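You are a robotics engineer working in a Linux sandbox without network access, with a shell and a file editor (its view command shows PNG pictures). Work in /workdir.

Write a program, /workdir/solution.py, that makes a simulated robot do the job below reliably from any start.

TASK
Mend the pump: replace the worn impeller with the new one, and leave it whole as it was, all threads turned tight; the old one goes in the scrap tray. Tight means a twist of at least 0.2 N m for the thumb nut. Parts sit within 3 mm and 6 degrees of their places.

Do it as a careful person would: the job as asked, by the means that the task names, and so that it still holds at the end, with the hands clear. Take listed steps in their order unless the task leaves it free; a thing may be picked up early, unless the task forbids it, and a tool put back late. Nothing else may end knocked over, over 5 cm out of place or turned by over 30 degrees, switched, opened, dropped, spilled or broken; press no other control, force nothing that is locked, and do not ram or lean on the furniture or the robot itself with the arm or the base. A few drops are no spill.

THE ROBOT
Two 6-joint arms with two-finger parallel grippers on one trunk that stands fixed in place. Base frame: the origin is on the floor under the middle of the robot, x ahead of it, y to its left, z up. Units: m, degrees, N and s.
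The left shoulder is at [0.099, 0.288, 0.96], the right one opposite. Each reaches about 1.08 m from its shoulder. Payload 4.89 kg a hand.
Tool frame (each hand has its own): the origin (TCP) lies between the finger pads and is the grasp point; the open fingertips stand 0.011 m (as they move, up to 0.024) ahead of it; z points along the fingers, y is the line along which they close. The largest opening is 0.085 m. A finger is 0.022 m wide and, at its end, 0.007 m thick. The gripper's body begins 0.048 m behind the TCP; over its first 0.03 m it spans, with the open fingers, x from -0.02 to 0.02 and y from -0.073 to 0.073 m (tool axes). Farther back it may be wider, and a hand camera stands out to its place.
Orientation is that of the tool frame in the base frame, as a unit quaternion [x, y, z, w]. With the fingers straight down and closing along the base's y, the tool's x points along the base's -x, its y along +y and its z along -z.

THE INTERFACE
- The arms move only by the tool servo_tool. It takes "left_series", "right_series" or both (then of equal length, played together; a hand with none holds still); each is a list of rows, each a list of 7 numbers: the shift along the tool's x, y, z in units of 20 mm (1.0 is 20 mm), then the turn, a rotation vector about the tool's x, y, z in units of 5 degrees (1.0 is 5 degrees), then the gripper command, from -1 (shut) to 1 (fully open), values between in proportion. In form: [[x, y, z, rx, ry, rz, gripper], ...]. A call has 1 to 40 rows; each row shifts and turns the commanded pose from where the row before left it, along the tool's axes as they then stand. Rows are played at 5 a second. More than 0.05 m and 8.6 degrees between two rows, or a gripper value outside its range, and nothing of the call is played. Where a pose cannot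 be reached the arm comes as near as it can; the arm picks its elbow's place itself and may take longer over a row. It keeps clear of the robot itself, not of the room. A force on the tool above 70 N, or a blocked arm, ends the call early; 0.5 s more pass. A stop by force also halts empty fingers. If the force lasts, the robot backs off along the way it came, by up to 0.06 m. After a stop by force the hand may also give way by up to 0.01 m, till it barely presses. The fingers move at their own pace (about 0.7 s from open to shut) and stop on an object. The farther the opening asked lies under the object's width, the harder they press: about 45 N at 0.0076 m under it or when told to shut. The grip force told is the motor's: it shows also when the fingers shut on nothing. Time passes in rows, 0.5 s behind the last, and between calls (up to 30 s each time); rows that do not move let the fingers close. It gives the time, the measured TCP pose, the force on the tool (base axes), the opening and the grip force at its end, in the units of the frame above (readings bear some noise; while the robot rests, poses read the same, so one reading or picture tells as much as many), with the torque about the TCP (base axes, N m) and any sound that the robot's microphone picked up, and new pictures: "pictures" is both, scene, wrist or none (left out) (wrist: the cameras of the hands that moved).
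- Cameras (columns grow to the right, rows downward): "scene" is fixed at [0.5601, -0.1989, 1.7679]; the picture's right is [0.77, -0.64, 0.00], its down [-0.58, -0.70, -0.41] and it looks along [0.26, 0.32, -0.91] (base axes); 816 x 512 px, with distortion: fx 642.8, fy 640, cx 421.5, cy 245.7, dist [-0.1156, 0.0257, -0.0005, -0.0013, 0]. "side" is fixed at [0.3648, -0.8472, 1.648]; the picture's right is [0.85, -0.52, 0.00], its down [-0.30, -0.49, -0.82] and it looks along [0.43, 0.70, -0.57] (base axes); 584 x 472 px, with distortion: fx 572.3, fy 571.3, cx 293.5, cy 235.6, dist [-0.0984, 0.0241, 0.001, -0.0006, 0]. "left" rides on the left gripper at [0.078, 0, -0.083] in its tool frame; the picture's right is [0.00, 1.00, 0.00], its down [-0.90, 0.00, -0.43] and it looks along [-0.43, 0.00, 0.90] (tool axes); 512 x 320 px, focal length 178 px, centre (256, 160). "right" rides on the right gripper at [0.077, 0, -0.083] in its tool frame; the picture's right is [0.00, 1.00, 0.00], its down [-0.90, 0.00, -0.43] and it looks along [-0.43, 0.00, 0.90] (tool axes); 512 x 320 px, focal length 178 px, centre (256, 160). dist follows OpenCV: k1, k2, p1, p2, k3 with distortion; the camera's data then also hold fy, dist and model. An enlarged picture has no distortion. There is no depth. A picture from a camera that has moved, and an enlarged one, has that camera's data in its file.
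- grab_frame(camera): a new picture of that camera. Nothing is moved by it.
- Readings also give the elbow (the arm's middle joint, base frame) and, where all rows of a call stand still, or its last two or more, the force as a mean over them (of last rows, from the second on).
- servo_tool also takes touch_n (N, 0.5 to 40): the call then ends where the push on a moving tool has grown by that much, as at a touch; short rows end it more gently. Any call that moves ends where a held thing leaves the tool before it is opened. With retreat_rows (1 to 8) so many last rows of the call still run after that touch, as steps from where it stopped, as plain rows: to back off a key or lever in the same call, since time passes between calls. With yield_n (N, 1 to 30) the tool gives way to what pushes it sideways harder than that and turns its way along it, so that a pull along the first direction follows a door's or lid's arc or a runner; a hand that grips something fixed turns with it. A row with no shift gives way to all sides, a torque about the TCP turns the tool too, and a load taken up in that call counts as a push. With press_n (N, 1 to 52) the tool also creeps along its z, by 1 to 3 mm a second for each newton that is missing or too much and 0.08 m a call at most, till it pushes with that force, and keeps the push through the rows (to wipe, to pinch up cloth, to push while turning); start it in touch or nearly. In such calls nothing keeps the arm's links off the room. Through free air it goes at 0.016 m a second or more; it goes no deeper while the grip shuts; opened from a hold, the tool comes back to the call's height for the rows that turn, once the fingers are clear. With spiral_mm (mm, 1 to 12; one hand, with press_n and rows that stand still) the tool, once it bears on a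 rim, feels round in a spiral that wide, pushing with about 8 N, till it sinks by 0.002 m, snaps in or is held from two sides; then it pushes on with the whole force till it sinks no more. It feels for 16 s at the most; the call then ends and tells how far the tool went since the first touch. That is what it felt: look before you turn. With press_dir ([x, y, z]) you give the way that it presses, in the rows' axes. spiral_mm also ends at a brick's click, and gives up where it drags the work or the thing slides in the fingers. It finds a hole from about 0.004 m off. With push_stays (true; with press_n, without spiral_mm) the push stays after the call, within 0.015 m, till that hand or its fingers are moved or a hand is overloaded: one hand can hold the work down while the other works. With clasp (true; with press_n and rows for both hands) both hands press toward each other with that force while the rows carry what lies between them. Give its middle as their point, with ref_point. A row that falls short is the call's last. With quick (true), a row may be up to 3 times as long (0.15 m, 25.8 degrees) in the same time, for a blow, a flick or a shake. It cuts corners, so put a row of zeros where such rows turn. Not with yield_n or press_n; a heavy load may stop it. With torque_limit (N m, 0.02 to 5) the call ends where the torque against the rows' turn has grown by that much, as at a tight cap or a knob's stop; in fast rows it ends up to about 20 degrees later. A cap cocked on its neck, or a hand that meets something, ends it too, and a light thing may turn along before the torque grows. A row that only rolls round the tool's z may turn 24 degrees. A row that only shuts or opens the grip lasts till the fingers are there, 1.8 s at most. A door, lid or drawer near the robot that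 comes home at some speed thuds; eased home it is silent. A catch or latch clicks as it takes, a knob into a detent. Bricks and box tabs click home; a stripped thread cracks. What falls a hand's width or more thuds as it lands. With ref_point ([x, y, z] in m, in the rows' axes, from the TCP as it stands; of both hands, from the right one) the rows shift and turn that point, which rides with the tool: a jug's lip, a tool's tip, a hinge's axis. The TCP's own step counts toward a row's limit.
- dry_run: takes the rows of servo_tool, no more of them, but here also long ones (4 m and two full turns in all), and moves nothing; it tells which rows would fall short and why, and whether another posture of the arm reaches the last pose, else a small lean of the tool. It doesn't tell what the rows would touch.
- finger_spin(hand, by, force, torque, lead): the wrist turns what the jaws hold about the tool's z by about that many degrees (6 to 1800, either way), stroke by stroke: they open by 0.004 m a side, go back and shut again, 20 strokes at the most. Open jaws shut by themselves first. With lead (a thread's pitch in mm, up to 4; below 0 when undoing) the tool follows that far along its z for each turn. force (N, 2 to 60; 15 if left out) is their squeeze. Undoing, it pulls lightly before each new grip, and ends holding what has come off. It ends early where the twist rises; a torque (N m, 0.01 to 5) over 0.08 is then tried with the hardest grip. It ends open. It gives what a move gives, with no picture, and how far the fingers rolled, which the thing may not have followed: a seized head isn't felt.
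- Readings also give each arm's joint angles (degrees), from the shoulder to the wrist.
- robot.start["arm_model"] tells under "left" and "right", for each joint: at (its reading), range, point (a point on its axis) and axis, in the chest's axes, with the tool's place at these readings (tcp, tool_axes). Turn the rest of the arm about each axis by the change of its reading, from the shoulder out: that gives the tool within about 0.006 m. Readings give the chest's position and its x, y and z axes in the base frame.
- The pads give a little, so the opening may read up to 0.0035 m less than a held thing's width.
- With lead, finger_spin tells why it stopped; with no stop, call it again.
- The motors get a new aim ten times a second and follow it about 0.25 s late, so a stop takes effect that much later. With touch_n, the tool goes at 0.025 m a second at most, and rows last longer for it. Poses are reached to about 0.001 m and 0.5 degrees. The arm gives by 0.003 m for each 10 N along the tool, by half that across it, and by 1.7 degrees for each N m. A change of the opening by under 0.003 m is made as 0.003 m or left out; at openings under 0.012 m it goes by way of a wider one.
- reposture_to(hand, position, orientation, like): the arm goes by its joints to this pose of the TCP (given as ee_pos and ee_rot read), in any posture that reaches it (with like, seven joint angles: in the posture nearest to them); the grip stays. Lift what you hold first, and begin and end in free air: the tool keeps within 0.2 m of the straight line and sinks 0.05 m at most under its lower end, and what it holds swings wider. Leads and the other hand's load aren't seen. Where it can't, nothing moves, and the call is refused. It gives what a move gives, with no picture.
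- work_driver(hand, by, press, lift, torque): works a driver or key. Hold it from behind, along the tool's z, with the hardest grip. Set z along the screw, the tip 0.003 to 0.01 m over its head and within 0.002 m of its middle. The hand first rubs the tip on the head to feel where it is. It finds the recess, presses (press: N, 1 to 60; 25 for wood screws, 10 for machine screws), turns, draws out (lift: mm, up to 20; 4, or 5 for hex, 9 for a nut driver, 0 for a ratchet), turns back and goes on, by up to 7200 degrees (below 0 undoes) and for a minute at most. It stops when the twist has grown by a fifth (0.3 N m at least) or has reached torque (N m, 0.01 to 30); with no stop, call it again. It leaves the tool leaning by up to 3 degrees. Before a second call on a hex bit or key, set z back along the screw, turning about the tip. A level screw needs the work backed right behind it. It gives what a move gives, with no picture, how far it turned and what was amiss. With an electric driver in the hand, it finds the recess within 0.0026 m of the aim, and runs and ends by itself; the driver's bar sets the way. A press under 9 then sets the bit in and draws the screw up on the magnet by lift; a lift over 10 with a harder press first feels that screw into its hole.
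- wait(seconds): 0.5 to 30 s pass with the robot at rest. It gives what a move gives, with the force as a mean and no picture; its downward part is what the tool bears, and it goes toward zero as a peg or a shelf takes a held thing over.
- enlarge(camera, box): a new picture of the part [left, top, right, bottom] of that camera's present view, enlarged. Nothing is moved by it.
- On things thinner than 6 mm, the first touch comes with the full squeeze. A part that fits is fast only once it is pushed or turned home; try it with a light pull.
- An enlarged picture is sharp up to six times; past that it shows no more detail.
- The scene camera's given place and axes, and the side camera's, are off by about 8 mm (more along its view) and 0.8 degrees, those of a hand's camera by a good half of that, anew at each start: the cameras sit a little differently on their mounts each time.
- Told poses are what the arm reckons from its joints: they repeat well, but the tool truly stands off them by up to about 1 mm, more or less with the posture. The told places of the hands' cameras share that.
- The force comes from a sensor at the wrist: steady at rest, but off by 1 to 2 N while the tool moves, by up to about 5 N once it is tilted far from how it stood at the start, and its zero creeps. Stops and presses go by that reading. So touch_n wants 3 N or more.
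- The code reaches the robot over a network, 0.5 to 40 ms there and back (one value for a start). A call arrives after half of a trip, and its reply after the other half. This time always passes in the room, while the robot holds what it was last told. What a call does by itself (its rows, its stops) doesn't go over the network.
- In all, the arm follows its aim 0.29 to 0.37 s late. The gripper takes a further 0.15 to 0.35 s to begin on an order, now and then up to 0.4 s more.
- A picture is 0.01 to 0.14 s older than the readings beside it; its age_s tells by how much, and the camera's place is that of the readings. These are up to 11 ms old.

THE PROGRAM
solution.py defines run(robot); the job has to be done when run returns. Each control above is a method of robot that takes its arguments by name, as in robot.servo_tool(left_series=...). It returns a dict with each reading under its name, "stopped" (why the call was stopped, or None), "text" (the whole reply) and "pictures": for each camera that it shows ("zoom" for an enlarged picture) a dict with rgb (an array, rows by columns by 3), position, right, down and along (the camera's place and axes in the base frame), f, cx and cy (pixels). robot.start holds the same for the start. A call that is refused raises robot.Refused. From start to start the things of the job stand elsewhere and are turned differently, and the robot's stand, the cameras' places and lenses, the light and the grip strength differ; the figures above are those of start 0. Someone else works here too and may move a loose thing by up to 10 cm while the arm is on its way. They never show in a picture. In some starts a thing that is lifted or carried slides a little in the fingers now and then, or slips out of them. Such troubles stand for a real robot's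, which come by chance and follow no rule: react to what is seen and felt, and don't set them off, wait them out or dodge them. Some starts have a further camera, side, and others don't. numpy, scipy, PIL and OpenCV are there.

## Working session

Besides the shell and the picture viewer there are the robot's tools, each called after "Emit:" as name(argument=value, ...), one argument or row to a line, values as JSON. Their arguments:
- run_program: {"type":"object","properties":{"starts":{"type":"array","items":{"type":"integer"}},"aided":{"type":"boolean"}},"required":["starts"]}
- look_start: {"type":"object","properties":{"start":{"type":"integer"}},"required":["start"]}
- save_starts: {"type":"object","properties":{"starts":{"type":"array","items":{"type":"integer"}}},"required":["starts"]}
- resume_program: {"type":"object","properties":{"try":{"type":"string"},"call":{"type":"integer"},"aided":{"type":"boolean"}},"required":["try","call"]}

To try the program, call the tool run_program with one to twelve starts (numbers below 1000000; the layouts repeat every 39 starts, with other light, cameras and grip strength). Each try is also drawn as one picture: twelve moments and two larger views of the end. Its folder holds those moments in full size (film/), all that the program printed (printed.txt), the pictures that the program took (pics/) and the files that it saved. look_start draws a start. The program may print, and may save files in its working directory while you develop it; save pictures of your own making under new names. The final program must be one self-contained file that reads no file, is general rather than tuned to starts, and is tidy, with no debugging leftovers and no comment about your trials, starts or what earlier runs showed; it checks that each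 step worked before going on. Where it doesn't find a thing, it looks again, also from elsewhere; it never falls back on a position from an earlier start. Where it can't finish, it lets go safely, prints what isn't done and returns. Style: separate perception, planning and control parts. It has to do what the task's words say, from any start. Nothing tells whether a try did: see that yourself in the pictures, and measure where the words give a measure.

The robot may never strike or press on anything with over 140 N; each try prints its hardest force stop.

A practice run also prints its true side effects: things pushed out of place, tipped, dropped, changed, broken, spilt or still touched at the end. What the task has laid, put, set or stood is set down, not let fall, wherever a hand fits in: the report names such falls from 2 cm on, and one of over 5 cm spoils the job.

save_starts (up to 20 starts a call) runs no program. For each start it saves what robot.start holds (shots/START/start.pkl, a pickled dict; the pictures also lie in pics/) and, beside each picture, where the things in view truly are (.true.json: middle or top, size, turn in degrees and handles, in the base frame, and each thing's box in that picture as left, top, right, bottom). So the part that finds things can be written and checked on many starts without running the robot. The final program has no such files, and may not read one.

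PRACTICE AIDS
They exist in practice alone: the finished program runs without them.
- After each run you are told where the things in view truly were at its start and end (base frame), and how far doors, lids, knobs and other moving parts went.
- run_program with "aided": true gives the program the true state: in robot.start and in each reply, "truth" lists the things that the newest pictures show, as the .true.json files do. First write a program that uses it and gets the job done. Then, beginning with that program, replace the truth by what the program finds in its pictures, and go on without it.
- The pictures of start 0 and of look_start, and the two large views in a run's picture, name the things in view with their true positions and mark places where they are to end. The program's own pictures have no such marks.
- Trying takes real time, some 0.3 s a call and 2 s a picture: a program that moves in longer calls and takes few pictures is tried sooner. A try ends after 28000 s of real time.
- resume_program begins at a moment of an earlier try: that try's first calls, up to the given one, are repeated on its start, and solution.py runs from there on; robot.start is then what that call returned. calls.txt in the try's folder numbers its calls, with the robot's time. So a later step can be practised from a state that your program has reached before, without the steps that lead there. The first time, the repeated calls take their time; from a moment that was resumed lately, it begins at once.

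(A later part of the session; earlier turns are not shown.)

```bash
cd /workdir; cat src/e_job.py
```

```text
# ======================================================================================
# The job
# ======================================================================================

USUAL_BENCH_HEIGHT = 0.73
NO_OBSTACLES = np.zeros((0, 4))
TALLEST_PART = COVER.height
ATTEMPTS = 8
LOOKOUTS = ((0, 0, 0), (0, 0.12, -90), (0, -0.12, 90), (-0.12, 0, 160), (0, 0.3, 0), (0, -0.3, 0))   # x, y, twist


class Workshop:
    """Both arms and all cameras, with what is known of the things: looking, taking and putting."""

    def __init__(self, robot):
        self.arms = [Arm(robot, side) for side in ("left", "right")]
        self.fixed_cameras = [FixedCamera(robot, name) for name in ("scene", "side") if name in robot.start["pictures"]]
        self.things, self.bench, self.pump = [], None, None
        self.working = None   # the arm that is out over the bench

    # ---- moving

    def level(self):
        return self.pump.place[2, 3]

    def obstacles(self, but=None):
        return posts(thing for thing in self.things if thing is not but)

    def surroundings(self, but):
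        return np.vstack([self.obstacles(but), self.bench.strangers])

    def arm_for(self, place):
        """The arm that holds something, else the one at the pump unless the other reaches the place better."""
        def stretch(arm):
            return max(norm(arm.reach.shoulder[:2] - place[:2, 3]), Reach.EASY_RANGE)

        return min(self.arms, key=lambda arm: (arm.load is None, stretch(arm)))

    def safe_height(self, arm, way):
        body = hand_points(arm.gap)
        if arm.load is not None:
            body = np.vstack([body, apply(arm.hold, arm.load.shape.points)])
        return travel_height(arm.reach, way, body, self.obstacles(arm.load), self.level() + TALLEST_PART - 0.015)

    def travel(self, arm, goal):
        """Bring the hand, and what it holds, to the goal: up, over all that is known, and down."""
        if self.working not in (None, arm):
            self.rest(self.working)
        self.working = arm
        goal = arm.reach.drawn_in(goal)
        height = self.safe_height(arm, arm.reach.way(arm.tool, goal, 0.015))
        corners = [raised(end, height - end[2, 3]) for end in (arm.tool, goal) if end[2, 3] < height - 3 * MM]
        for corner in corners + [goal]:
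            arm.move(arm.reach.drawn_in(corner), 0.04 if arm.load is None else 0.03)

    def rest(self, arm):
        """Take the hand out of the way, and out of the fixed cameras' view of the bench."""
        goal = arm.reach.twisted(arm.reach.shoulder + [0.42, 0.1 * arm.reach.sense, 0.08], 0)
        if self.pump is None:
            arm.move(goal, 0.04)
        else:
            self.travel(arm, goal)
        self.working = None

    def back_off(self, arm, distance=0.03):
        arm.move(arm.reach.drawn_in(withdrawn(arm.tool, distance)), 0.015)

    def viewpoint(self, arm, place, height, twist=0):
        return arm.reach.twisted(place[:3, 3] + [0, 0, height], twist)

    # ---- measuring the pump

    def survey(self):
        """Find the pump and measure it, and the cameras against it. Gives the scene camera's view."""
        for arm in self.arms:
            self.rest(arm)
        views = [camera.view() for camera in self.fixed_cameras]
        ahead = upright((0.85, 0, USUAL_BENCH_HEIGHT))
        for view in chain(views, (arm.camera.view() for arm in self.arms)):
            place = find_pump(view, ahead, 0.5)
            if place is not None:
                break
        else:
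            raise Setback("the pump is not to be seen")
        self.pump = Thing("pump", WHOLE_PUMP, levelled(place))
        self.things = [self.pump]
        self.arms.sort(key=lambda arm: norm(arm.reach.shoulder[:2] - place[:2, 3]))
        self.feel_pump(self.arms[0])
        self.measure_pump(self.arms[0])
        self.calibrate_helper(self.arms[1])
        for camera, view in zip(self.fixed_cameras, views):
            place = find(view, WHOLE_PUMP, self.pump.place, 0.06, 5, UNSURE_HEIGHT, count=2)
            if place is not None:
                view.frame = self.pump.place @ inv(place) @ view.frame
                camera.frame = view.frame
        return views[0]

    def feel_pump(self, arm):
        """Find the pump from close by, and learn its height by touching its top."""
        top = WHOLE_PUMP.height
        for twist in (0, -60, 60):
            self.travel(arm, self.viewpoint(arm, self.pump.place, top + 0.1, twist))
            place = find_pump(arm.camera.view(WHOLE_PUMP, self.pump.place, 0.03), self.pump.place, 0.06)
            if place is not None:
                break
        else:
            raise Setback("the pump is not to be seen from close by")
        self.pump.place = levelled(place)
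        arm.set_fingers(0.0)
        on_top = self.viewpoint(arm, place, top + finger_tip(0))
        arm.move(arm.reach.drawn_in(raised(on_top, 0.025)))
        if not arm.feel(raised(on_top, -0.025), force=4):
            raise Setback("the fingers did not touch the top of the pump")
        self.pump.place[2, 3] = arm.tool[2, 3] - finger_tip(0) - top
        self.back_off(arm)
        arm.set_fingers(WIDE_OPEN)

    def sight_pump(self, arm):
        view = arm.camera.view(WHOLE_PUMP, self.pump.place, 5 * MM)
        place = find_pump(view, self.pump.place, 0.04, 8)
        if place is None:
            raise Setback(f"the {arm.side} hand's camera does not find the pump")
        return view, place

    def measure_pump(self, arm):
        """Look at the pump from all round, which also shows how the hand's camera sits."""
        top, sightings = WHOLE_PUMP.height, []
        for twist, aside in ((-150, 0.03), (-75, -0.03), (0, 0.0), (75, 0.03), (150, -0.03)):
            beside = upright(self.pump.place[:3, 3], arm.reach.bearing(self.pump.place[:3, 3])) @ pose((0, aside, 0))
            arm.move(arm.reach.drawn_in(self.viewpoint(arm, beside, top + 0.055, twist)))
            sightings.append(self.sight_pump(arm))
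        views, places = zip(*sightings)
        arm.camera.learn_bias(views)
        places = [arm.camera.bias @ place for place in places]
        place, arm.camera.mount, share = calibrate(views, WHOLE_PUMP, places, self.pump.place, STANDING)
        if share < GOOD_FIT:
            raise Setback("the views of the pump do not agree")
        self.pump.place = place

    def calibrate_helper(self, arm):
        """The other hand's camera needs less exactness: one look at the measured pump does."""
        self.travel(arm, self.viewpoint(arm, self.pump.place, WHOLE_PUMP.height + 0.07, -14 * arm.reach.sense))
        view, place = self.sight_pump(arm)
        arm.camera.mount = calibrate([view], WHOLE_PUMP, [place], self.pump.place, FIXED)[1]

    # ---- looking for things

    def vacant(self, thing, place):
        """Whether the thing could lie at this pose: over the bench, and not where its like is known to lie."""
        middle = apply(place, thing.shape.middle)
        taken = any(norm(other.middle() - middle) < other.shape.radius for other in self.things
                    if other is not thing and not other.lost and other.shape.radius == thing.shape.radius)
        return not taken and (self.bench is None or self.bench.carries(place))

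    def spot(self, view, thing, centre, reach):
        """The pose at which a view shows the thing standing on the bench, within reach of the centre; or None."""
        place = find(view, thing.shape, levelled(centre, self.level()), reach, play=STANDING + [0, 0, 0.004, 0, 0, 0],
                     allowed=partial(self.vacant, thing), count=10)
        return None if place is None else levelled(place, self.level())

    def spot_tumbled(self, views, thing, centre, reach):
        positions = resting_places(thing.shape, centre, reach, self.obstacles(thing), self.level())
        return find_tumbled(views, thing.shape, positions, partial(self.vacant, thing))

    def spot_from_afar(self, thing, centre):
        """What each fixed camera makes of where the thing stands, with the hands out of the way."""
        if self.working is not None:
            self.rest(self.working)
        return [self.spot(camera.view(), thing, centre, 0.6) for camera in self.fixed_cameras]

    def sightings(self, thing):
        """What one view after another, from all round its last place, makes of where a thing lies."""
        last = levelled(thing.place, self.level())
        for number, (x, y, twist) in enumerate(LOOKOUTS):
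            centre = pose((x, y, 0)) @ last
            arm = self.arm_for(centre)
            self.travel(arm, self.viewpoint(arm, centre, 0.21, twist))
            whole, near = arm.camera.view(), arm.camera.view(thing.shape, centre, 0.11)
            yield self.spot(whole, thing, last, 0.35)
            if thing.seat is not None:
                yield find(near, thing.shape, thing.seat, 0.02, play=UNSURE_HEIGHT, count=3)
            if thing.shape is not TRAY:
                yield from islice(self.spot_tumbled([near], thing, centre[:3, 3], 0.22), 3)
            if number == 0:
                yield from self.spot_from_afar(thing, last)

    def inspect(self, thing):
        """Look at a thing closely from two sides; gives the pose in which it lies, or None."""
        def lowest(twist):
            goal = arm.reach.drawn_in(arm.reach.twisted(thing.middle(), twist))
            return raised(goal, self.safe_height(arm, [goal]) - goal[2, 3])

        def hidden(goal):
            return round(5 * hidden_share(thing, apply(goal, arm.camera.in_tool[:3, 3]), self.obstacles(thing)))

        arm, views = self.arm_for(thing.place), []
        arm.set_fingers(WIDE_OPEN)
        for goal in sorted(map(lowest, (40, -40, 100, -100, 150, -150)), key=hidden)[:2]:
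            self.travel(arm, goal)
            views.append(arm.camera.view(thing.shape, thing.place, thing.shape.radius + 0.01))
        return next(self.spot_tumbled(views, thing, thing.middle(), 0), None)

    def seek(self, thing):
        """Find out where and how a thing lies."""
        print(f"Looking for the {thing.name}.")
        last = thing.place
        for place in self.sightings(thing):
            if place is not None and thing.shape is not TRAY:
                thing.place = place
                place = self.inspect(thing)
            thing.place, thing.lost = last if place is None else place, place is None
            if place is not None:
                if not thing.askew():
                    thing.place = levelled(place, self.level() if place[2, 3] < self.level() + 3 * MM else None)
                return
        raise Setback(f"the {thing.name} is not to be found")

    def sight(self, arm, thing):
        """Measure a standing thing with the camera of the hand that hovers over it; tells whether it is there."""
        view = arm.camera.view(thing.shape, thing.place, 0.015)
        for play in (STANDING, UNSURE_HEIGHT):
            place = find(view, thing.shape, levelled(thing.place), 0.02, play=play, count=3)
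            if place is not None:
                thing.place = place
                break
        thing.lost = place is None
        return not thing.lost

    def check_hold(self, arm):
        """See how the held thing sits in the fingers; tells whether that could be made out."""
        hold = find_in_fingers(arm.camera.view_of_load(), arm.load.shape, arm.hold)
        if hold is not None:
            arm.hold = hold
        return hold is not None

    # ---- taking and putting

    def retrieve(self, thing):
        """If a thing is lost, find it; if it has toppled, stand it up, in as many steps as that takes."""
        for _ in range(6):
            if thing.lost:
                self.seek(thing)
            if not thing.askew():
                return
            print(f"The {thing.name} lies tilted by {lean_of(thing.place):.0f} degrees.")
            chosen = plan_grasp(self.arms, thing, ALL_TILTS, self.surroundings(thing))
            if chosen is None:
                raise Setback(f"the {thing.name} cannot be taken as it lies")
            arm, grip = chosen
            self.hover(arm, thing, grip)
            view = arm.camera.view(thing.shape, thing.place, 0.015)
            thing.place = fit([view], thing.shape, thing.place, LOOSE / 5, 3 * MM).place
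            self.grasp(arm, thing, grip)
            self.put_aside(arm, [arm])
        raise Setback(f"the {thing.name} will not stand")

    def hover(self, arm, thing, grip):
        if arm.load is None:
            arm.set_fingers(opening_for(thing.shape, grip))
        self.travel(arm, withdrawn(thing.place @ grip, HOVER))

    def approach(self, thing, plan):
        """Hover over a thing until it is seen standing where the plan has it; gives that plan."""
        for _ in range(8):
            self.retrieve(thing)
            arm, grip = chosen = plan()
            self.hover(arm, thing, grip)
            expected = thing.place
            if (self.sight(arm, thing) and apart(thing.place, expected) < 8 * MM
                    and abs(wrapped(yaw_of(thing.place) - yaw_of(expected))) < 10):
                return chosen
        raise Setback(f"the {thing.name} could not be pinned down")

    def reach_down(self, arm, thing, grip):
        """From hovering over a thing, bring the open fingers round it."""
        goal = thing.place @ grip
        depth = finger_tip(arm.gap) - apply(inv(grip), thing.shape.points)[:, 2].min()
        arm.settle(arm.reach.drawn_in(withdrawn(goal, min(depth + 8 * MM, HOVER))), 0.8 * MM)
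        if arm.feel(goal, 4 * MM) and norm(arm.tool[:3, 3] - goal[:3, 3]) > 4 * MM:
            raise thing.in_doubt("is not reached, as the fingers met something")

    def grasp(self, arm, thing, grip):
        """From hovering over a thing, take hold of it, if a last look shows it between the fingers."""
        self.reach_down(arm, thing, grip)
        view = arm.camera.view(thing.shape, thing.place, 8 * MM)
        if fit([view], thing.shape, thing.place, LOOSE / 5, 2 * MM).share < 0.8 * GOOD_FIT:
            raise thing.in_doubt("is not seen between the fingers")
        arm.shut_on(thing)
        self.lift(arm, thing)

    def lift(self, arm, thing):
        arm.take_up(thing)
        if arm.feel(raised(arm.tool, 0.024), 5 * MM, 15):
            arm.release(arm.gap + 9 * MM)
            raise thing.in_doubt("does not come away")

    def take(self, thing, arms, tilts, goals=None):
        """Take a thing so that it can be brought to one of the goals, by way of the bench if need be."""
        def plan():
            nonlocal direct
            in_pump = thing.over_seat()
            around = NO_OBSTACLES if in_pump else self.surroundings(thing)
            chosen = plan_grasp(arms, thing, (0,) if in_pump else tilts, around, goals, worst=4)
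            direct = chosen is not None
            chosen = chosen or plan_grasp(self.arms, thing, (0,) if in_pump else TILTS, around)
            if chosen is None:
                raise Unfinished(f"the {thing.name} lies out of reach")
            return chosen

        direct = False
        for _ in range(3):
            arm, grip = self.approach(thing, plan)
            self.grasp(arm, thing, grip)
            if direct:
                return arm
            self.put_aside(arm, self.arms)
        raise Setback(f"no good grip on the {thing.name} was found")

    def bring_over(self, arm, goals, height):
        """Carry the held thing to this height over the handiest of the goals; gives that goal."""
        goal, cost = plan_release(arm.reach, arm.load.shape, arm.hold, goals, self.surroundings(arm.load))
        if cost == np.inf:
            raise Setback(f"the {arm.load.name} cannot be brought there as it is held")
        self.travel(arm, raised(goal, height) @ inv(arm.hold))
        return goal

    def set_down(self, arm, spot):
        """Lower the held thing, as upright as the hand can turn it, until it rests at the spot; see how it stands."""
        thing, height = arm.load, TALLEST_PART + 5 * MM
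        goals = resting_poses(thing.shape, arm.hold, spot, range(0, 360, 15))
        if thing.shape is COVER:   # the wrist could not turn it to its seat from all the way round
            goals = [goal for goal in goals if goal[:3, 0] @ thing.seat[:3, 0] > -0.5]
        self.bring_over(arm, goals, height)
        seen = self.check_hold(arm)
        goal, = resting_poses(thing.shape, arm.hold, spot, [yaw_of(arm.tool)])
        arm.move(arm.reach.drawn_in(raised(goal, height) @ inv(arm.hold)), 0.015)
        if not arm.feel(raised(goal, -0.015) @ inv(arm.hold), 4 * MM):
            raise Setback(f"the {thing.name} found nothing to stand on")
        early = thing.place[2, 3] - goal[2, 3]
        if seen and early > 12 * MM:
            self.bench.keep_off(goal, thing.shape.radius)
            raise Setback(f"something is in the way of the {thing.name}")
        arm.release(opening_for(thing.shape, inv(arm.hold)))
        thing.place = raised(goal, early if seen and early > 5 * MM else 0)
        thing.lost = thing.askew()
        self.back_off(arm, HOVER)
        if not thing.lost and not self.sight(arm, thing):
            raise Setback(f"the {thing.name} does not stand where it was put")

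    def put_aside(self, arm, arms):
        """Put the held thing on a free place of the bench that these arms reach."""
        thing, reaches = arm.load, [each.reach for each in arms]
        self.set_down(arm, free_spot(self.bench, thing.shape, self.obstacles(thing), reaches, thing.place))

    def recover(self):
        """After a setback: get the hand clear, and put whatever it holds on the bench."""
        arm = self.working
        if arm is None:
            return
        if arm.load is None:
            arm.set_fingers(max(arm.opening, arm.gap + 9 * MM))
        self.back_off(arm)
        if arm.load is not None:
            self.put_aside(arm, {arm, self.arms[0]})

    def leave(self):
        """Let go safely and take the hand away."""
        self.recover()
        if self.working is not None:
            self.rest(self.working)


class Repair:
    """The steps of the job. Each checks its result, and can be begun anew after a setback."""

    def __init__(self, robot):
        self.shop = Workshop(robot)
        self.arm = None   # the arm that works at the pump
        self.nuts = [Thing("first nut", NUT), Thing("second nut", NUT)]
        self.cover, self.plate = Thing("cover", COVER), Thing("inlet plate", PLATE)
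        self.worn, self.new = Thing("worn impeller", WORN_IMPELLER), Thing("new impeller", NEW_IMPELLER)
        self.tray = Thing("scrap tray", TRAY)

    def steps(self):
        def each(words, step, parts):
            return [(words.format(part.name), partial(step, part)) for part in parts]

        return [("find the pump, the new impeller and the tray", self.get_ready),
                *each("take off the {}", self.take_off, [*self.nuts, self.cover]),
                ("take off the inlet plate", self.take_off_plate),
                ("put the worn impeller in the scrap tray", self.scrap),
                *each("fit the {}", self.fit_part, [self.new, self.plate, self.cover]),
                ("make sure of the inlet plate", self.make_sure_of_plate),
                ("start the first nut", partial(self.run_down, self.nuts[0], 5)),
                *each("screw down the {}", self.screw_down, self.nuts[::-1]),
                ("tighten both nuts", self.tighten_nuts)]

    def attempt(self, step):
        for number in range(ATTEMPTS):
            try:
                if number:
                    self.shop.recover()
                return step()
            except Setback as setback:
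                print(f"Setback: {setback}.")
        raise Unfinished("there were too many setbacks")

    def get_ready(self):
        shop = self.shop
        view = shop.survey()
        self.arm, pump = shop.arms[0], shop.pump
        seats = {self.nuts[0]: (STUD_Y, NUT_Z), self.nuts[1]: (-STUD_Y, NUT_Z),
                 self.cover: (0, COVER_Z), self.plate: (0, PLATE_Z), self.worn: (0, IMPELLER_Z)}
        for part, (y, z) in seats.items():
            part.place = part.seat = pump.place @ pose((0, y * MM, z * MM))
        for thing in (self.new, self.tray):
            thing.place = shop.spot(view, thing, pump.place, 0.7)
            if thing.place is None:
                thing.place, thing.lost = pump.place, True
                shop.seek(thing)
        shop.bench = Bench(view, pump.place, [pump, self.new, self.tray])
        pump.shape = PUMP_BODY
        shop.things += [*seats, self.new, self.tray]

    def reach_for_nut(self, nut):
        """Bring the open fingers round a nut on its stud; tells whether it is on its stud."""
        def plan():
            return self.arm, inv(nut.place) @ self.arm.reach.twisted(apply(nut.place @ grip_pose(NUT, 0), (0, 0, 0)), 0)

        self.shop.retrieve(nut)
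        if nut.over_seat():
            _, grip = self.shop.approach(nut, plan)
        if nut.over_seat():
            self.arm.set_fingers(NUT_OPENING)
            self.shop.reach_down(self.arm, nut, grip)
        return nut.over_seat()

    def unscrew(self, nut):
        """With the fingers round a nut on its stud, undo it and lift it off."""
        arm = self.arm
        for _ in range(12):
            arm.regrip_nut(nut, -MAX_TWIST)
            if arm.undo_stroke():
                nut.place = arm.tool @ inv(grip_pose(NUT, 0))
                return self.shop.lift(arm, nut)
            nut.place = raised(nut.seat, min(nut.height_over_seat() + STROKE_RISE, THREAD_LENGTH))
        raise nut.in_doubt("does not come off")

    def take_off(self, part):
        shop, arm = self.shop, self.arm
        shop.retrieve(part)
        if clearance(part.outline(), shop.surroundings(part)) > 0.015:
            return
        if part.shape is NUT and self.reach_for_nut(part):
            self.unscrew(part)
        else:
            arm = shop.take(part, shop.arms, TILTS)
        shop.put_aside(arm, {arm, self.arm})

    def take_off_plate(self):
        """The plate may stick in the cover, which then stands on it; it goes back into the pump with the cover."""
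        shop, plate = self.shop, self.plate
        if plate.over_seat() and self.cover.place[2, 3] > shop.level() + 5 * MM:
            shop.travel(self.arm, shop.viewpoint(self.arm, plate.seat, plate.shape.height + HOVER))
            if not shop.sight(self.arm, plate):
                print("The inlet plate has come away with the cover, and is left in it.")
                return shop.things.remove(plate)
        self.take_off(plate)

    def make_sure_of_plate(self):
        """If the plate was left in the cover and has dropped out of it since, fit it by itself."""
        shop, plate = self.shop, self.plate
        if plate not in shop.things and any(place is not None for place in shop.spot_from_afar(plate, plate.seat)):
            self.attempt(partial(self.take_off, self.cover))
            shop.things.append(plate)
            for part in (plate, self.cover):
                self.attempt(partial(self.fit_part, part))

    def in_tray(self):
        inside = apply(inv(self.tray.place), self.worn.place[:3, 3])
        return (abs(inside[:2]) < TRAY_INSIDE - 0.02).all() and abs(inside[2] - TRAY_FLOOR) < 5 * MM

    def scrap(self):
        shop, worn, tray = self.shop, self.worn, self.tray

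        def floor():
            return tray.place[:3, 3] + [0, 0, TRAY_FLOOR]

        def plan():
            goal, cost = plan_release(arm.reach, worn.shape, arm.hold, any_yaw(floor()), shop.bench.strangers)
            if cost == np.inf:
                raise Setback("the tray has moved out of this hand's reach")
            return arm, inv(tray.place) @ raised(goal, 0.02) @ inv(arm.hold)

        if self.new.seat is None:
            shop.approach(worn, lambda: plan_grasp([self.arm], worn, (0,), NO_OBSTACLES))
            if not worn.over_seat():
                raise Setback("the worn impeller is not to be seen on its shaft")
            self.new.seat = worn.seat = upright(worn.seat[:3, 3], yaw_of(worn.place))
        shop.retrieve(tray)
        arm = shop.take(worn, shop.arms, TILTS, any_yaw(floor()))
        shop.approach(tray, plan)
        shop.set_down(arm, floor())
        if not (shop.sight(arm, tray) and self.in_tray()):
            raise Setback("the worn impeller is not seen in the tray")

    def insert(self, part, entry, rest=0.0):
        """Lower a part into its seat, from this height over it down to the height where it comes to rest."""
        shop, arm = self.shop, self.arm
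        shop.take(part, [arm], (0,), seat_poses(part))
        goal = shop.bring_over(arm, seat_poses(part), entry + 0.012)
        for _ in range(3):
            if not shop.check_hold(arm) or lean_of(arm.tool @ arm.hold) > 8:
                raise Setback(f"the {part.name} does not sit in the fingers as it should")
            arm.settle(raised(goal, entry + 4 * MM) @ inv(arm.hold))
            arm.feel(raised(goal, rest - 4 * MM) @ inv(arm.hold))
            if part.place[2, 3] > goal[2, 3] + rest + 2.5 * MM:
                arm.wriggle()
            if part.place[2, 3] < goal[2, 3] + rest + 2.5 * MM:
                arm.release(NUT_OPENING if part.shape is NUT else opening_for(part.shape, inv(arm.hold)))
                part.place = raised(goal, rest)
                return
            arm.move(raised(arm.tool, goal[2, 3] + entry + 0.012 - part.place[2, 3]), 0.01)
        raise Setback(f"the {part.name} does not go into its place")

    def check_seated(self, part):
        def sits_right(place):
            turn = wrapped(yaw_of(place) - yaw_of(expected), part.shape.period) if part.shape.period else 0
            return norm(place[:3, 3] - expected[:3, 3]) < 2.7 * MM and max(lean_of(place), abs(turn)) < 5

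        shop, arm, expected = self.shop, self.arm, part.place
        shop.back_off(arm)
        shop.travel(arm, shop.viewpoint(arm, expected, grip_pose(part.shape, 0)[2, 3] + HOVER))
        view = arm.camera.view(part.shape, expected, 0.01)
        place = find(view, part.shape, expected, 5 * MM, play=LOOSE, count=2)
        if place is None:
            raise part.in_doubt("is not seen in its place")
        centred = fit([view], part.shape, upright(expected[:3, 3], yaw_of(place)), CENTRED, 3 * MM)
        if not sits_right(place) and not (centred.share > GOOD_FIT and sits_right(centred.place)):
            raise part.in_doubt("does not sit right")

    def fit_part(self, part):
        if part in self.shop.things:
            self.insert(part, {NEW_IMPELLER: 21 * MM, PLATE: 11 * MM, COVER: 20 * MM}[part.shape])
            self.check_seated(part)

    def run_down(self, nut, strokes):
        """Set a nut on its stud if need be and turn it down by so many strokes at most; tells whether it is snug."""
        arm, snug = self.arm, False
        if not self.reach_for_nut(nut):
            self.insert(nut, (STUD_TOP - NUT_Z) * MM, THREAD_LENGTH)
        while strokes and not snug:
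            arm.regrip_nut(nut, MAX_TWIST)
            snug, strokes = arm.tighten_stroke(), strokes - 1
            nut.place = raised(nut.seat, 0 if snug else max(nut.height_over_seat() - STROKE_RISE, 0))
        arm.set_fingers(NUT_OPENING)
        return snug

    def screw_down(self, nut):
        if not self.run_down(nut, 10):
            raise nut.in_doubt("does not get snug")
        self.check_seated(nut)

    def tighten(self, nut):
        """Tighten a nut until it bears the twist; tells whether it did so without giving way."""
        if not self.reach_for_nut(nut):
            raise Setback(f"the {nut.name} is not on its stud")
        for grips in range(6):
            self.arm.regrip_nut(nut, 90)
            bears, at_once = self.arm.tighten()
            if at_once or (bears and grips):
                self.arm.set_fingers(NUT_OPENING)
                nut.place = nut.seat
                self.check_seated(nut)
                return at_once and not grips
        raise nut.in_doubt("does not get tight")

    def tighten_nuts(self):
        """Go from nut to nut until tightening the one has left the other tight."""
        self.tighten(self.nuts[0])
        for nut in self.nuts[::-1] * 2:
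            if self.tighten(nut):
                break


def run(robot):
    repair = Repair(robot)
    steps = repair.steps()
    try:
        while steps:
            repair.attempt(steps[0][1])
            print(f"Done: {steps.pop(0)[0]}.")
    except (Unfinished, robot.Refused) as reason:
        print(f"Giving up, as {reason}. Not done: {'; '.join(name for name, _ in steps)}.")
    try:
        repair.attempt(repair.shop.leave)
    except (Unfinished, robot.Refused) as reason:
        print(f"The hand could not be taken away, as {reason}.")
```

```bash
cd /workdir; cat src/b_perception.py
```

```text
# ======================================================================================
# Perception
# ======================================================================================

# How far a fit may go from its guess in x, y, z and in its turns about them.
STANDING = np.array([0.02, 0.02, 0.0002, 0.02, 0.02, 10])
UNSURE_HEIGHT = np.array([0.02, 0.02, 0.02, 0.02, 0.02, 10])
UNSURE_VIEW = np.array([0.02, 0.02, 0.02, 0.7, 0.7, 10])
LOOSE = np.array([0.01, 0.01, 0.01, 10, 10, 10])
CENTRED = np.array([2e-5, 2e-5, 0.01, 10, 10, 10])
IN_FINGERS = np.array([0.003, 0.0005, 0.003, 0.3, 4, 5])
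MOUNT_PLAY = np.array([0.005, 0.005, 0.007, 0.6, 0.6, 0.6])
FIXED = np.full(6, 1e-6)
GOOD_FIT = 0.5   # the share of a thing's edges that a picture has to bear out


def camera_pose(picture):
    matrix = pose(picture["position"])
    axes = np.array([picture["right"], picture["down"], picture["along"]]).T
    matrix[:3, :3] = Rotation.from_matrix(axes).as_matrix()
    return matrix


def sample(image, pixels):
    pixels = pixels.astype(np.float32)
    return cv2.remap(image, pixels[..., 0], pixels[..., 1], cv2.INTER_LINEAR, borderMode=cv2.BORDER_REPLICATE)


def hidden_by_fingers(gap, points, eye):
    """Which points have the gripper between them and the eye; all in the tool's frame."""
    hidden = np.zeros(len(points), bool)
    for x in np.linspace(-12, 12, 7) * MM:
        share = (x - points[:, 0]) / (eye[0] - points[:, 0] + 1e-9)
        _, y, z = (points + share[:, None] * (eye - points)).T
        back = finger_tip(gap) + MM - z
        at_finger = (abs(y) > gap / 2 - MM) & (abs(y) < gap / 2 + 10 * MM + 0.7 * back)
        hidden |= (share > 0) & (share < 1) & (back > 0) & (at_finger | (z < -0.04))
    return hidden


class View:
    """A picture with the pose of its camera and, for a hand's camera, of the fingers in front of it."""

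    def __init__(self, picture, frame, tool=None, gap=None):
        self.frame, self.tool, self.gap = frame, tool, gap
        self.load = None   # the shape and pose of a thing that the fingers hold
        self.focal = np.array([picture["f"], picture.get("fy", picture["f"])])
        self.centre = np.array([picture["cx"], picture["cy"]]) - 0.5
        self.distortion = picture.get("dist")
        self.image = cv2.GaussianBlur(np.asarray(picture["rgb"], np.float32), (0, 0), 0.8)
        self.size = np.array(self.image.shape[1::-1])
        self.faintest = max(2.5 * np.median(norm(np.diff(self.image, axis=1), axis=2)), 1.0)

    def project(self, points, mount=None):
        """Pixels of these points; mount is a trial change of the camera's pose in its own axes."""
        local = apply(inv(self.frame if mount is None else self.frame @ mount), points)
        xy = np.clip(local[..., :2] / np.maximum(local[..., 2:], 1e-3), -5, 5)
        if self.distortion is not None:
            k1, k2, p1, p2, k3 = self.distortion
            x, y = xy[..., 0], xy[..., 1]
            r2 = np.minimum(x * x + y * y, 2.0)
            radial = 1 + r2 * (k1 + r2 * (k2 + r2 * k3))
            xy = np.stack([x * radial + 2 * p1 * x * y + p2 * (r2 + 2 * x * x),
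                           y * radial + 2 * p2 * x * y + p1 * (r2 + 2 * y * y)], -1)
        return xy * self.focal + self.centre

    def holds(self, pixels):
        return ((pixels > 2) & (pixels < self.size - 3)).all(-1)

    def grain(self, point):
        """The size of a pixel at this point."""
        return norm(point - self.frame[:3, 3]) / self.focal[0]

    def sees(self, points):
        """Which points lie in the picture and are not behind the hand or its load."""
        seen = self.holds(self.project(points))
        eye = self.frame[:3, 3]
        if self.tool is not None:
            seen &= ~hidden_by_fingers(self.gap, apply(inv(self.tool), points), apply(inv(self.tool), eye))
        if self.load is not None:
            shape, place = self.load
            seen &= shape.shows(apply(inv(place), points), place, eye)
        return seen

    def from_above(self, xs, ys, z, cell):
        """The picture laid onto the level plane at height z (rows along x), and where it is valid."""
        grid = np.stack([*np.meshgrid(xs, ys, indexing="ij"), np.full((len(xs), len(ys)), z)], -1)
        pixels = self.project(grid)
        blur = 0.4 * cell / self.grain(grid.mean((0, 1)))
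        image = cv2.GaussianBlur(self.image, (0, 0), blur) if blur > 0.5 else self.image
        return sample(image, pixels), self.sees(grid.reshape(-1, 3)).reshape(grid.shape[:2])


def edge_field(image, valid):
    """Per cell, the doubled direction of the edge as a vector whose length is about 1 on clear edges."""
    logs = np.log(image + 15)
    along_x, along_y = cv2.Sobel(logs, -1, 0, 1) / 8, cv2.Sobel(logs, -1, 1, 0) / 8
    energy = (along_x ** 2 + along_y ** 2).sum(2)
    field = np.dstack([(along_y ** 2 - along_x ** 2).sum(2), -2 * (along_x * along_y).sum(2)])
    return (field * (valid / (energy + 0.06 ** 2))[..., None]).astype(np.float32)


def candidates(view, shape, guess, reach, swing, count):
    """Upright poses within reach and swing of the guess where the shape's edges match best."""
    cell = max(view.grain(guess[:3, 3]), min(reach / 20, shape.radius / 18), shape.radius / 40, reach / 400)
    pad, span = int(shape.radius / cell) + 2, int(reach / cell) + 1
    xs, ys = guess[:2, 3, None] + cell * np.arange(-span - pad, span + pad + 1)
    on_top = shape.shows(shape.points, upright(), (0, 0, 10))
    points, headings = shape.points[on_top], shape.headings[on_top]
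    levels = np.round(points[:, 2] / (2 * MM)) * 2 * MM
    fields = {z: edge_field(*view.from_above(xs, ys, guess[2, 3] + z, cell)) for z in np.unique(levels)}
    swing = min(swing, shape.period / 2)
    steps = int(np.ceil(np.radians(swing) * shape.radius / (1.4 * cell)))
    yaws = yaw_of(guess) + np.arange(-steps, steps + 1) * swing / max(steps, 1)
    best = np.full((2 * span + 1,) * 2, -np.inf)
    best_yaw = np.zeros_like(best)
    for yaw in yaws:
        cells = np.round(apply(upright(yaw=yaw), points)[:, :2] / cell).astype(int) + pad
        doubled = np.radians(2 * (headings + yaw))
        score = 0
        for z, field in fields.items():
            kernel = np.zeros((2 * pad + 1, 2 * pad + 1, 2), np.float32)
            np.add.at(kernel, tuple(cells[levels == z].T), np.c_[np.cos(doubled), np.sin(doubled)][levels == z])
            score = score + cv2.matchTemplate(field, kernel, cv2.TM_CCORR)
        best_yaw[score > best] = yaw
        best = np.maximum(best, score)
    found = []
    for _ in range(count):
        i, j = np.unravel_index(best.argmax(), best.shape)
        if best[i, j] > 0:
            found.append(upright((xs[i + pad], ys[j + pad], guess[2, 3]), best_yaw[i, j]))
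        best[max(i - 4, 0):i + 5, max(j - 4, 0):j + 5] = -np.inf
    return found, cell


@cache
def attitudes(shape, lean):
    """Turns that cover every way in which the shape may lie with this lean."""
    return [upright(yaw=yaw) @ pose(turn=(0, lean, 0)) @ upright(yaw=spin - yaw)
            for spin in range(0, shape.period or 1, 15)
            for yaw in np.linspace(0, 360, int(20 * np.sin(np.radians(lean))) + 1, endpoint=False)]


def tumbled_candidates(view, shape, position, count):
    """For each lean, the poses resting near the position where the edges match best; with their scores."""
    def cast(points):
        return (eye + (points - eye) * (level - eye[2]) / (points[:, 2:] - eye[2]))[:, :2]

    def kernel(place):
        seen = shape.shows(shape.points, place, eye)
        points = cast(apply(place, shape.points[seen]))
        along = cast(apply(place, (shape.points + MM * shape.tangents)[seen])) - points
        doubled = 2 * np.arctan2(along[:, 1], along[:, 0])
        cells = np.clip(np.round((points - position[:2]) / cell).astype(int) + pad, 0, 2 * pad)
        drawn = np.zeros((2 * pad + 1, 2 * pad + 1, 2), np.float32)
        drawn[tuple(cells.T)] = np.c_[np.cos(doubled), np.sin(doubled)]
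        return drawn.ravel() / norm(drawn)

    cell, pad, span = shape.radius / 13, 20, 24
    eye, level = view.frame[:3, 3], position[2] + shape.height / 2
    xs, ys = position[:2, None] + cell * np.arange(-span - pad, span + pad + 1)
    field = edge_field(*view.from_above(xs, ys, level, cell))
    field = cv2.GaussianBlur(field, (0, 0), 0.7) - cv2.GaussianBlur(field, (0, 0), 3)   # shading is no edge
    windows = sliding_window_view(field, (2 * pad + 1, 2 * pad + 1, 2)).reshape((2 * span + 1) ** 2, -1)
    for lean in range(0, 181, 15):
        places = [shape.resting(attitude, position) for attitude in attitudes(shape, lean)]
        scores = np.array([kernel(place) for place in places]) @ windows.T
        shifts = cell * (np.array(np.divmod(scores.argmax(1), 2 * span + 1)).T - span)
        yield [(scores[i].max(), pose((*shifts[i], 0)) @ places[i]) for i in np.argsort(-scores.max(1))[:count]]


@dataclass
class Match:
    """Edge points of a shape, paired with the edges that a view shows near them."""
    view: View
    points: np.ndarray
    pixels: np.ndarray
    normals: np.ndarray
    weights: np.ndarray
    share: float      # of the visible edge points that are borne out
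    evidence: float   # for the pose: the points that are borne out, set against those that are not


def match(view, shape, place, window):
    """Look across each visible edge of the shape, window pixels either way, for an edge in the picture."""
    world = apply(place, shape.points)
    seen = view.sees(world) & shape.shows(shape.points, place, view.frame[:3, 3])
    pixels = view.project(world)
    tangents = view.project(apply(place, shape.points + 1e-5 * shape.tangents)) - pixels
    tangents /= norm(tangents, axis=1, keepdims=True) + 1e-12
    normals = tangents[:, ::-1] * [-1, 1]
    steps = np.arange(-window - 1.5, window + 1.6, 0.5)
    line = pixels[:, None] + steps[:, None] * normals[:, None]
    before, after = sample(view.image, line - tangents[:, None]), sample(view.image, line + tangents[:, None])
    profile = (before + 2 * sample(view.image, line) + after) / 4
    slope = norm(profile[:, 2:] - profile[:, :-2], axis=2)
    sideways = norm(after - before, axis=2)[:, 2:-2] / 2
    left, peak, right = slope[:, :-2], slope[:, 1:-1], slope[:, 2:]
    offset = steps[2:-2] + 0.25 * (left - right) / np.minimum(left - 2 * peak + right, -1e-6)
    is_edge = (peak > left) & (peak >= right) & (peak > view.faintest) & (sideways < 0.5 * peak)
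    strength = peak / (peak + 3 * view.faintest)
    rows = np.arange(len(pixels))
    choice = np.where(is_edge, strength * np.exp(-1.1 * np.minimum(offset / window, 9) ** 2), 0).argmax(1)
    offset, kept = offset[rows, choice], seen & is_edge[rows, choice]
    borne_out = (kept & (abs(offset) < max(1.0, shape.softness / view.grain(place[:3, 3])))).sum()
    return Match(view, shape.points[kept], (pixels + offset[:, None] * normals)[kept], normals[kept],
                 strength[rows, choice][kept], borne_out / max(seen.sum(), 0.3 * len(seen)),
                 borne_out - 0.5 * (seen.sum() - borne_out))


def adjust(matches, guess, play, change, tolerance):
    """Robust least squares for a change of the thing's pose (and, with 12 numbers, of the camera's mount)."""
    def errors(values):
        place = nudged(guess, values[:6])
        mount = pose(values[6:9], values[9:]) if len(values) > 6 else None
        return np.concatenate([((m.view.project(apply(place, m.points), mount) - m.pixels) * m.normals).sum(1)
                               for m in matches])

    strengths = np.concatenate([m.weights for m in matches])
    units = np.tile([1e-5, 1e-5, 1e-5, 0.01, 0.01, 0.01], len(play) // 6)
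    for _ in range(4):
        error = errors(change)
        slopes = np.array([(errors(change + step) - error) / step.sum() for step in np.diag(units)]).T * play
        weights = strengths / (1 + (error / tolerance) ** 2) / (4 * tolerance) ** 2
        normal = slopes.T @ (slopes * weights[:, None]) + np.eye(len(play))
        change = change - play * np.linalg.solve(normal, slopes.T @ (weights * error) + change / play)
    return change


@dataclass
class Fit:
    place: np.ndarray
    share: float
    evidence: float


def fit(views, shape, guess, play, doubt):
    """The pose near the guess, which is off by about doubt, that fits the pictures."""
    change, grain = np.zeros(6), views[0].grain(guess[:3, 3])
    if not shape.period and abs(guess[2, 2]) > 0.9:
        play = np.r_[play[:5], FIXED[5]]
    for window in np.geomspace(max((doubt + 2 * shape.softness) / grain, 2.0), 1.5, 8):
        matches = [match(view, shape, nudged(guess, change), window) for view in views]
        change = adjust(matches, guess, play, change, max(0.3, window / 4))
    place = nudged(guess, change)
    matches = [match(view, shape, place, max(2.5, shape.softness / grain)) for view in views]
    return Fit(place, np.mean([m.share for m in matches]), sum(m.evidence for m in matches))


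def fit_across(views, shape, guess):
    """The pose near a rough guess that fits several views, each of which may be a little off by itself."""
    place = fit(views, shape, guess, LOOSE, 0.2 * shape.radius).place
    fits = [fit([view], shape, place, LOOSE / 5, 2 * MM) for view in views]
    matches = [match(view, shape, each.place, 2) for view, each in zip(views, fits)]
    return Fit(nudged(place, adjust(matches, place, LOOSE, np.zeros(6), 4)),
               np.mean([each.share for each in fits]), sum(each.evidence for each in fits))


def best_of(fits):
    """The pose with the most evidence among the good fits, or None."""
    return max((each for each in fits if each.share > GOOD_FIT), key=lambda each: each.evidence,
               default=Fit(None, 0, 0)).place


def has_colour(view, shape, place):
    face = [] if shape.face is None else shape.face[shape.shows(shape.face, place, view.frame[:3, 3])]
    if len(face) == 0:
        return True
    colours = sample(view.image, view.project(apply(place, face))[None])[0]
    return shape.redness[0] < np.median(np.log((colours[:, 0] + 8) / (colours[:, 1] + 8))) < shape.redness[1]


def find(view, shape, guess, reach, swing=180, play=STANDING, allowed=lambda place: True, count=5):
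    """The pose of the shape within reach of the guess, or None if the view does not show it."""
    starts, cell = candidates(view, shape, guess, reach, swing, count)
    if shape.period == 360 and swing >= 180:
        starts += [start @ upright(yaw=180) for start in starts[:2]]
    fits = [fit([view], shape, start, play, 1.2 * cell) for start in [guess, *starts]]
    return best_of(each for each in fits if allowed(each.place) and has_colour(view, shape, each.place))


def find_tumbled(views, shape, positions, allowed):
    """Poses at which the shape seems to lie, in whatever way, near these positions; the likeliest first."""
    def credible(place):
        eyes = apply(inv(place), [view.frame[:3, 3] for view in views])
        edge_on = (abs(eyes[:, 2] - shape.middle[2]) < 0.2 * norm(eyes, axis=1)).all()   # would fit any straight edge
        return allowed(place) and not edge_on

    searches = [tumbled_candidates(view, shape, position, 3)
                for view, position in product(views, positions) if view.holds(view.project(position))]
    fits = []
    for of_one_lean in zip(*searches):
        scored = sorted((each for each in chain(*of_one_lean) if credible(each[1])), key=lambda each: -each[0])
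        fits += [fit_across(views, shape, start) for _, start in scored[:4]]
    fits = [each for each in fits if credible(each.place) and has_colour(views[0], shape, each.place)]
    while (place := best_of(fits)) is not None:
        yield place
        fits = [each for each in fits if apart(each.place, place) > 1.5 * shape.radius]


def find_pump(view, guess, reach, swing=180):
    """The pose of the whole pump in a view whose own pose is known only roughly; or None."""
    step = 0.06 * norm(view.frame[:3, 3] - guess[:3, 3])
    for rise in (0, 1, -1, 2, -2, 3, -3):
        place = find(view, WHOLE_PUMP, raised(guess, rise * step), reach, swing, UNSURE_VIEW, count=4)
        if place is not None:
            return find(view, WHOLE_PUMP, levelled(place), step, 3, UNSURE_VIEW, count=2)
    return None


def calibrate(views, shape, places, guess, play):
    """The thing's pose and the correction of the camera's mount that fit all views at once.

    places holds the pose that each view gives on its own. The views are corrected in place.
    """
    play = np.r_[play, MOUNT_PLAY]
    matches = [match(view, shape, place, 2) for view, place in zip(views, places)]
    change = np.zeros(12)
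    for tolerance in (20, 5, 1):
        change = adjust(matches, guess, play, change, tolerance)
    told = [view.frame for view in views]
    for window in (4, 2, 1.5, 1.5):
        mount = pose(change[6:9], change[9:])
        for view, frame in zip(views, told):
            view.frame = frame @ mount
        matches = [match(view, shape, nudged(guess, change[:6]), window) for view in views]
        for view, frame in zip(views, told):
            view.frame = frame
        change = adjust(matches, guess, play, change, max(0.3, window / 4))
    return nudged(guess, change[:6]), pose(change[6:9], change[9:]), np.mean([m.share for m in matches])


def find_in_fingers(view, shape, hold):
    """The pose of a held thing in the tool's frame, allowing for its having slid or swung between the pads."""
    def best_fits(starts, count):
        fits = [fit([view], shape, start, 2 * IN_FINGERS, 3 * MM) for start in starts]
        return sorted(fits, key=lambda each: -each.share)[:count]

    pinch = pose((0, 0, finger_tip(view.gap) - 6 * MM))
    slides = product((-8, -4, 0, 4, 8), (-4, 0, 4, 8), (-24, -16, -8, 0, 8, 16, 24))
    starts = [pinch @ pose((x * MM, 0, z * MM), (0, swing, 0)) @ inv(pinch) @ hold for x, z, swing in slides]
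    fits = best_fits(starts, 3)
    if shape.period:
        starts = [hold] + [each.place for each in fits]
        fits = best_fits([start @ upright(yaw=yaw) for start in starts for yaw in range(-30, 31, 5)], 1)
    unmoved = fit([view], shape, hold, IN_FINGERS, 2 * MM)
    return best_of([fits[0] if fits[0].share > unmoved.share + 0.06 else unmoved])


class FixedCamera:
    def __init__(self, robot, name):
        self.robot, self.name = robot, name
        self.frame = camera_pose(robot.start["pictures"][name])

    def view(self):
        return View(self.robot.grab_frame(camera=self.name)["pictures"][self.name], self.frame)


class HandCamera:
    """A hand's camera. Its told pose is corrected for the play of its mount and the bias of the arm's readings."""

    def __init__(self, robot, arm):
        self.robot, self.arm = robot, arm
        self.lens = robot.grab_frame(camera=arm.side)["pictures"][arm.side]
        self.in_tool = inv(arm.tool) @ camera_pose(self.lens)
        self.mount, self.bias = np.eye(4), np.eye(4)

    def view(self, shape=None, place=None, margin=0.0):
        """The whole picture, or an enlarged one round a shape at a pose."""
        if shape is None:
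            picture = self.robot.grab_frame(camera=self.arm.side)["pictures"][self.arm.side]
        else:
            picture = self.robot.enlarge(camera=self.arm.side, box=self._box(shape, place, margin))["pictures"]["zoom"]
        view = View(picture, self.bias @ camera_pose(picture) @ self.mount, self.arm.tool, self.arm.gap)
        if self.arm.load is not None and self.arm.load.shape is not shape:
            view.load = self.arm.load.shape, self.arm.tool @ self.arm.hold
        return view

    def view_of_load(self):
        """An enlarged view of the held thing, in the tool's frame."""
        view = self.view(self.arm.load.shape, self.arm.tool @ self.arm.hold, 10 * MM)
        view.frame, view.tool = self.in_tool @ self.mount, np.eye(4)
        return view

    def _box(self, shape, place, margin):
        whole = View(self.lens, self.arm.tool @ self.in_tool @ self.mount)
        pixels = whole.project(apply(place, np.vstack([shape.points, shape.points * [-1, -1, 1]])))
        wanted = np.ptp(pixels, axis=0) + 2 * margin / whole.grain(place[:3, 3])
        size = whole.size * np.clip((wanted / whole.size).max(), 1 / 6, 1)
        corner = np.clip((pixels.min(0) + pixels.max(0) - size) / 2, 0, whole.size - size)
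        return [int(round(value)) for value in (*corner, *(corner + size))]

    def learn_bias(self, views):
        """From views all round the tool's axis, part the camera's fixed offset from the readings' bias."""
        terms = np.vstack([np.c_[view.tool[:3, :3], np.eye(3)[:, :2]] for view in views])
        offsets = np.concatenate([view.frame[:3, 3] - view.tool[:3, 3] for view in views])
        solution = np.linalg.lstsq(terms, offsets, rcond=None)[0]
        turns = Rotation.from_matrix([(inv(view.tool) @ view.frame)[:3, :3] for view in views])
        self.in_tool = pose(solution[:3], np.degrees(turns.mean().as_rotvec()))
        self.bias = pose((-solution[3], -solution[4], 0))
        for view in views:
            view.frame = self.bias @ view.frame


class Bench:
    """A map of the bench top: where it is bare, and where things stand that are no part of the job."""

    CELL = 0.005

    def __init__(self, view, pump, things):
        self.height = pump[2, 3]
        self.xs = pump[0, 3] + np.arange(-0.5, 0.5, self.CELL)
        self.ys = np.arange(-0.9, 0.9, self.CELL)
        self.cells = np.stack(np.meshgrid(self.xs, self.ys, indexing="ij"), -1)
        image, valid = view.from_above(self.xs, self.ys, self.height, self.CELL)
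        red, green, blue = np.log(image + 8).transpose(2, 0, 1)
        colour = np.dstack([red - green, blue - green, green])
        round_pump = valid & (abs(norm(self.cells - pump[:2, 3], axis=2) - 0.18) < 0.05)
        alike = valid & (abs(colour - np.median(colour[round_pump], 0)) < [0.08, 0.105, 0.5]).all(2)
        alike = cv2.morphologyEx(alike.astype(np.uint8), cv2.MORPH_OPEN, np.ones((3, 3), np.uint8))
        _, labels = cv2.connectedComponents(alike, connectivity=4)
        bare = labels == np.bincount(labels[round_pump & (labels > 0)]).argmax()
        self.top = cv2.fillConvexPoly(np.zeros_like(alike), cv2.convexHull(cv2.findNonZero(bare.astype(np.uint8))), 1)
        for thing in things:
            near = norm(self.cells - thing.place[:2, 3], axis=2) < thing.shape.radius + 0.03
            bare |= near & (self.top > 0)
        bare = cv2.morphologyEx(bare.astype(np.uint8), cv2.MORPH_CLOSE, np.ones((3, 3), np.uint8))
        self.room = cv2.distanceTransform(bare, cv2.DIST_L2, 5) * self.CELL
        self.inland = cv2.distanceTransform(self.top, cv2.DIST_L2, 5) * self.CELL
        strange = cv2.morphologyEx(self.top & (1 - bare), cv2.MORPH_OPEN, np.ones((5, 5), np.uint8))
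        rim = self.cells[(strange > 0) & (cv2.erode(strange, np.ones((3, 3), np.uint8)) == 0)][::2]
        self.strangers = np.c_[rim, np.full(len(rim), self.CELL), np.full(len(rim), self.height + 0.12)]

    def keep_off(self, place, radius):
        """Note that something unknown is in the way here."""
        self.room = np.minimum(self.room, norm(self.cells - place[:2, 3], axis=2) - radius)

    def carries(self, place):
        """Whether the pose lies over the bench top."""
        nearest = abs(self.xs - place[0, 3]).argmin(), abs(self.ys - place[1, 3]).argmin()
        return bool(self.top[nearest])
```

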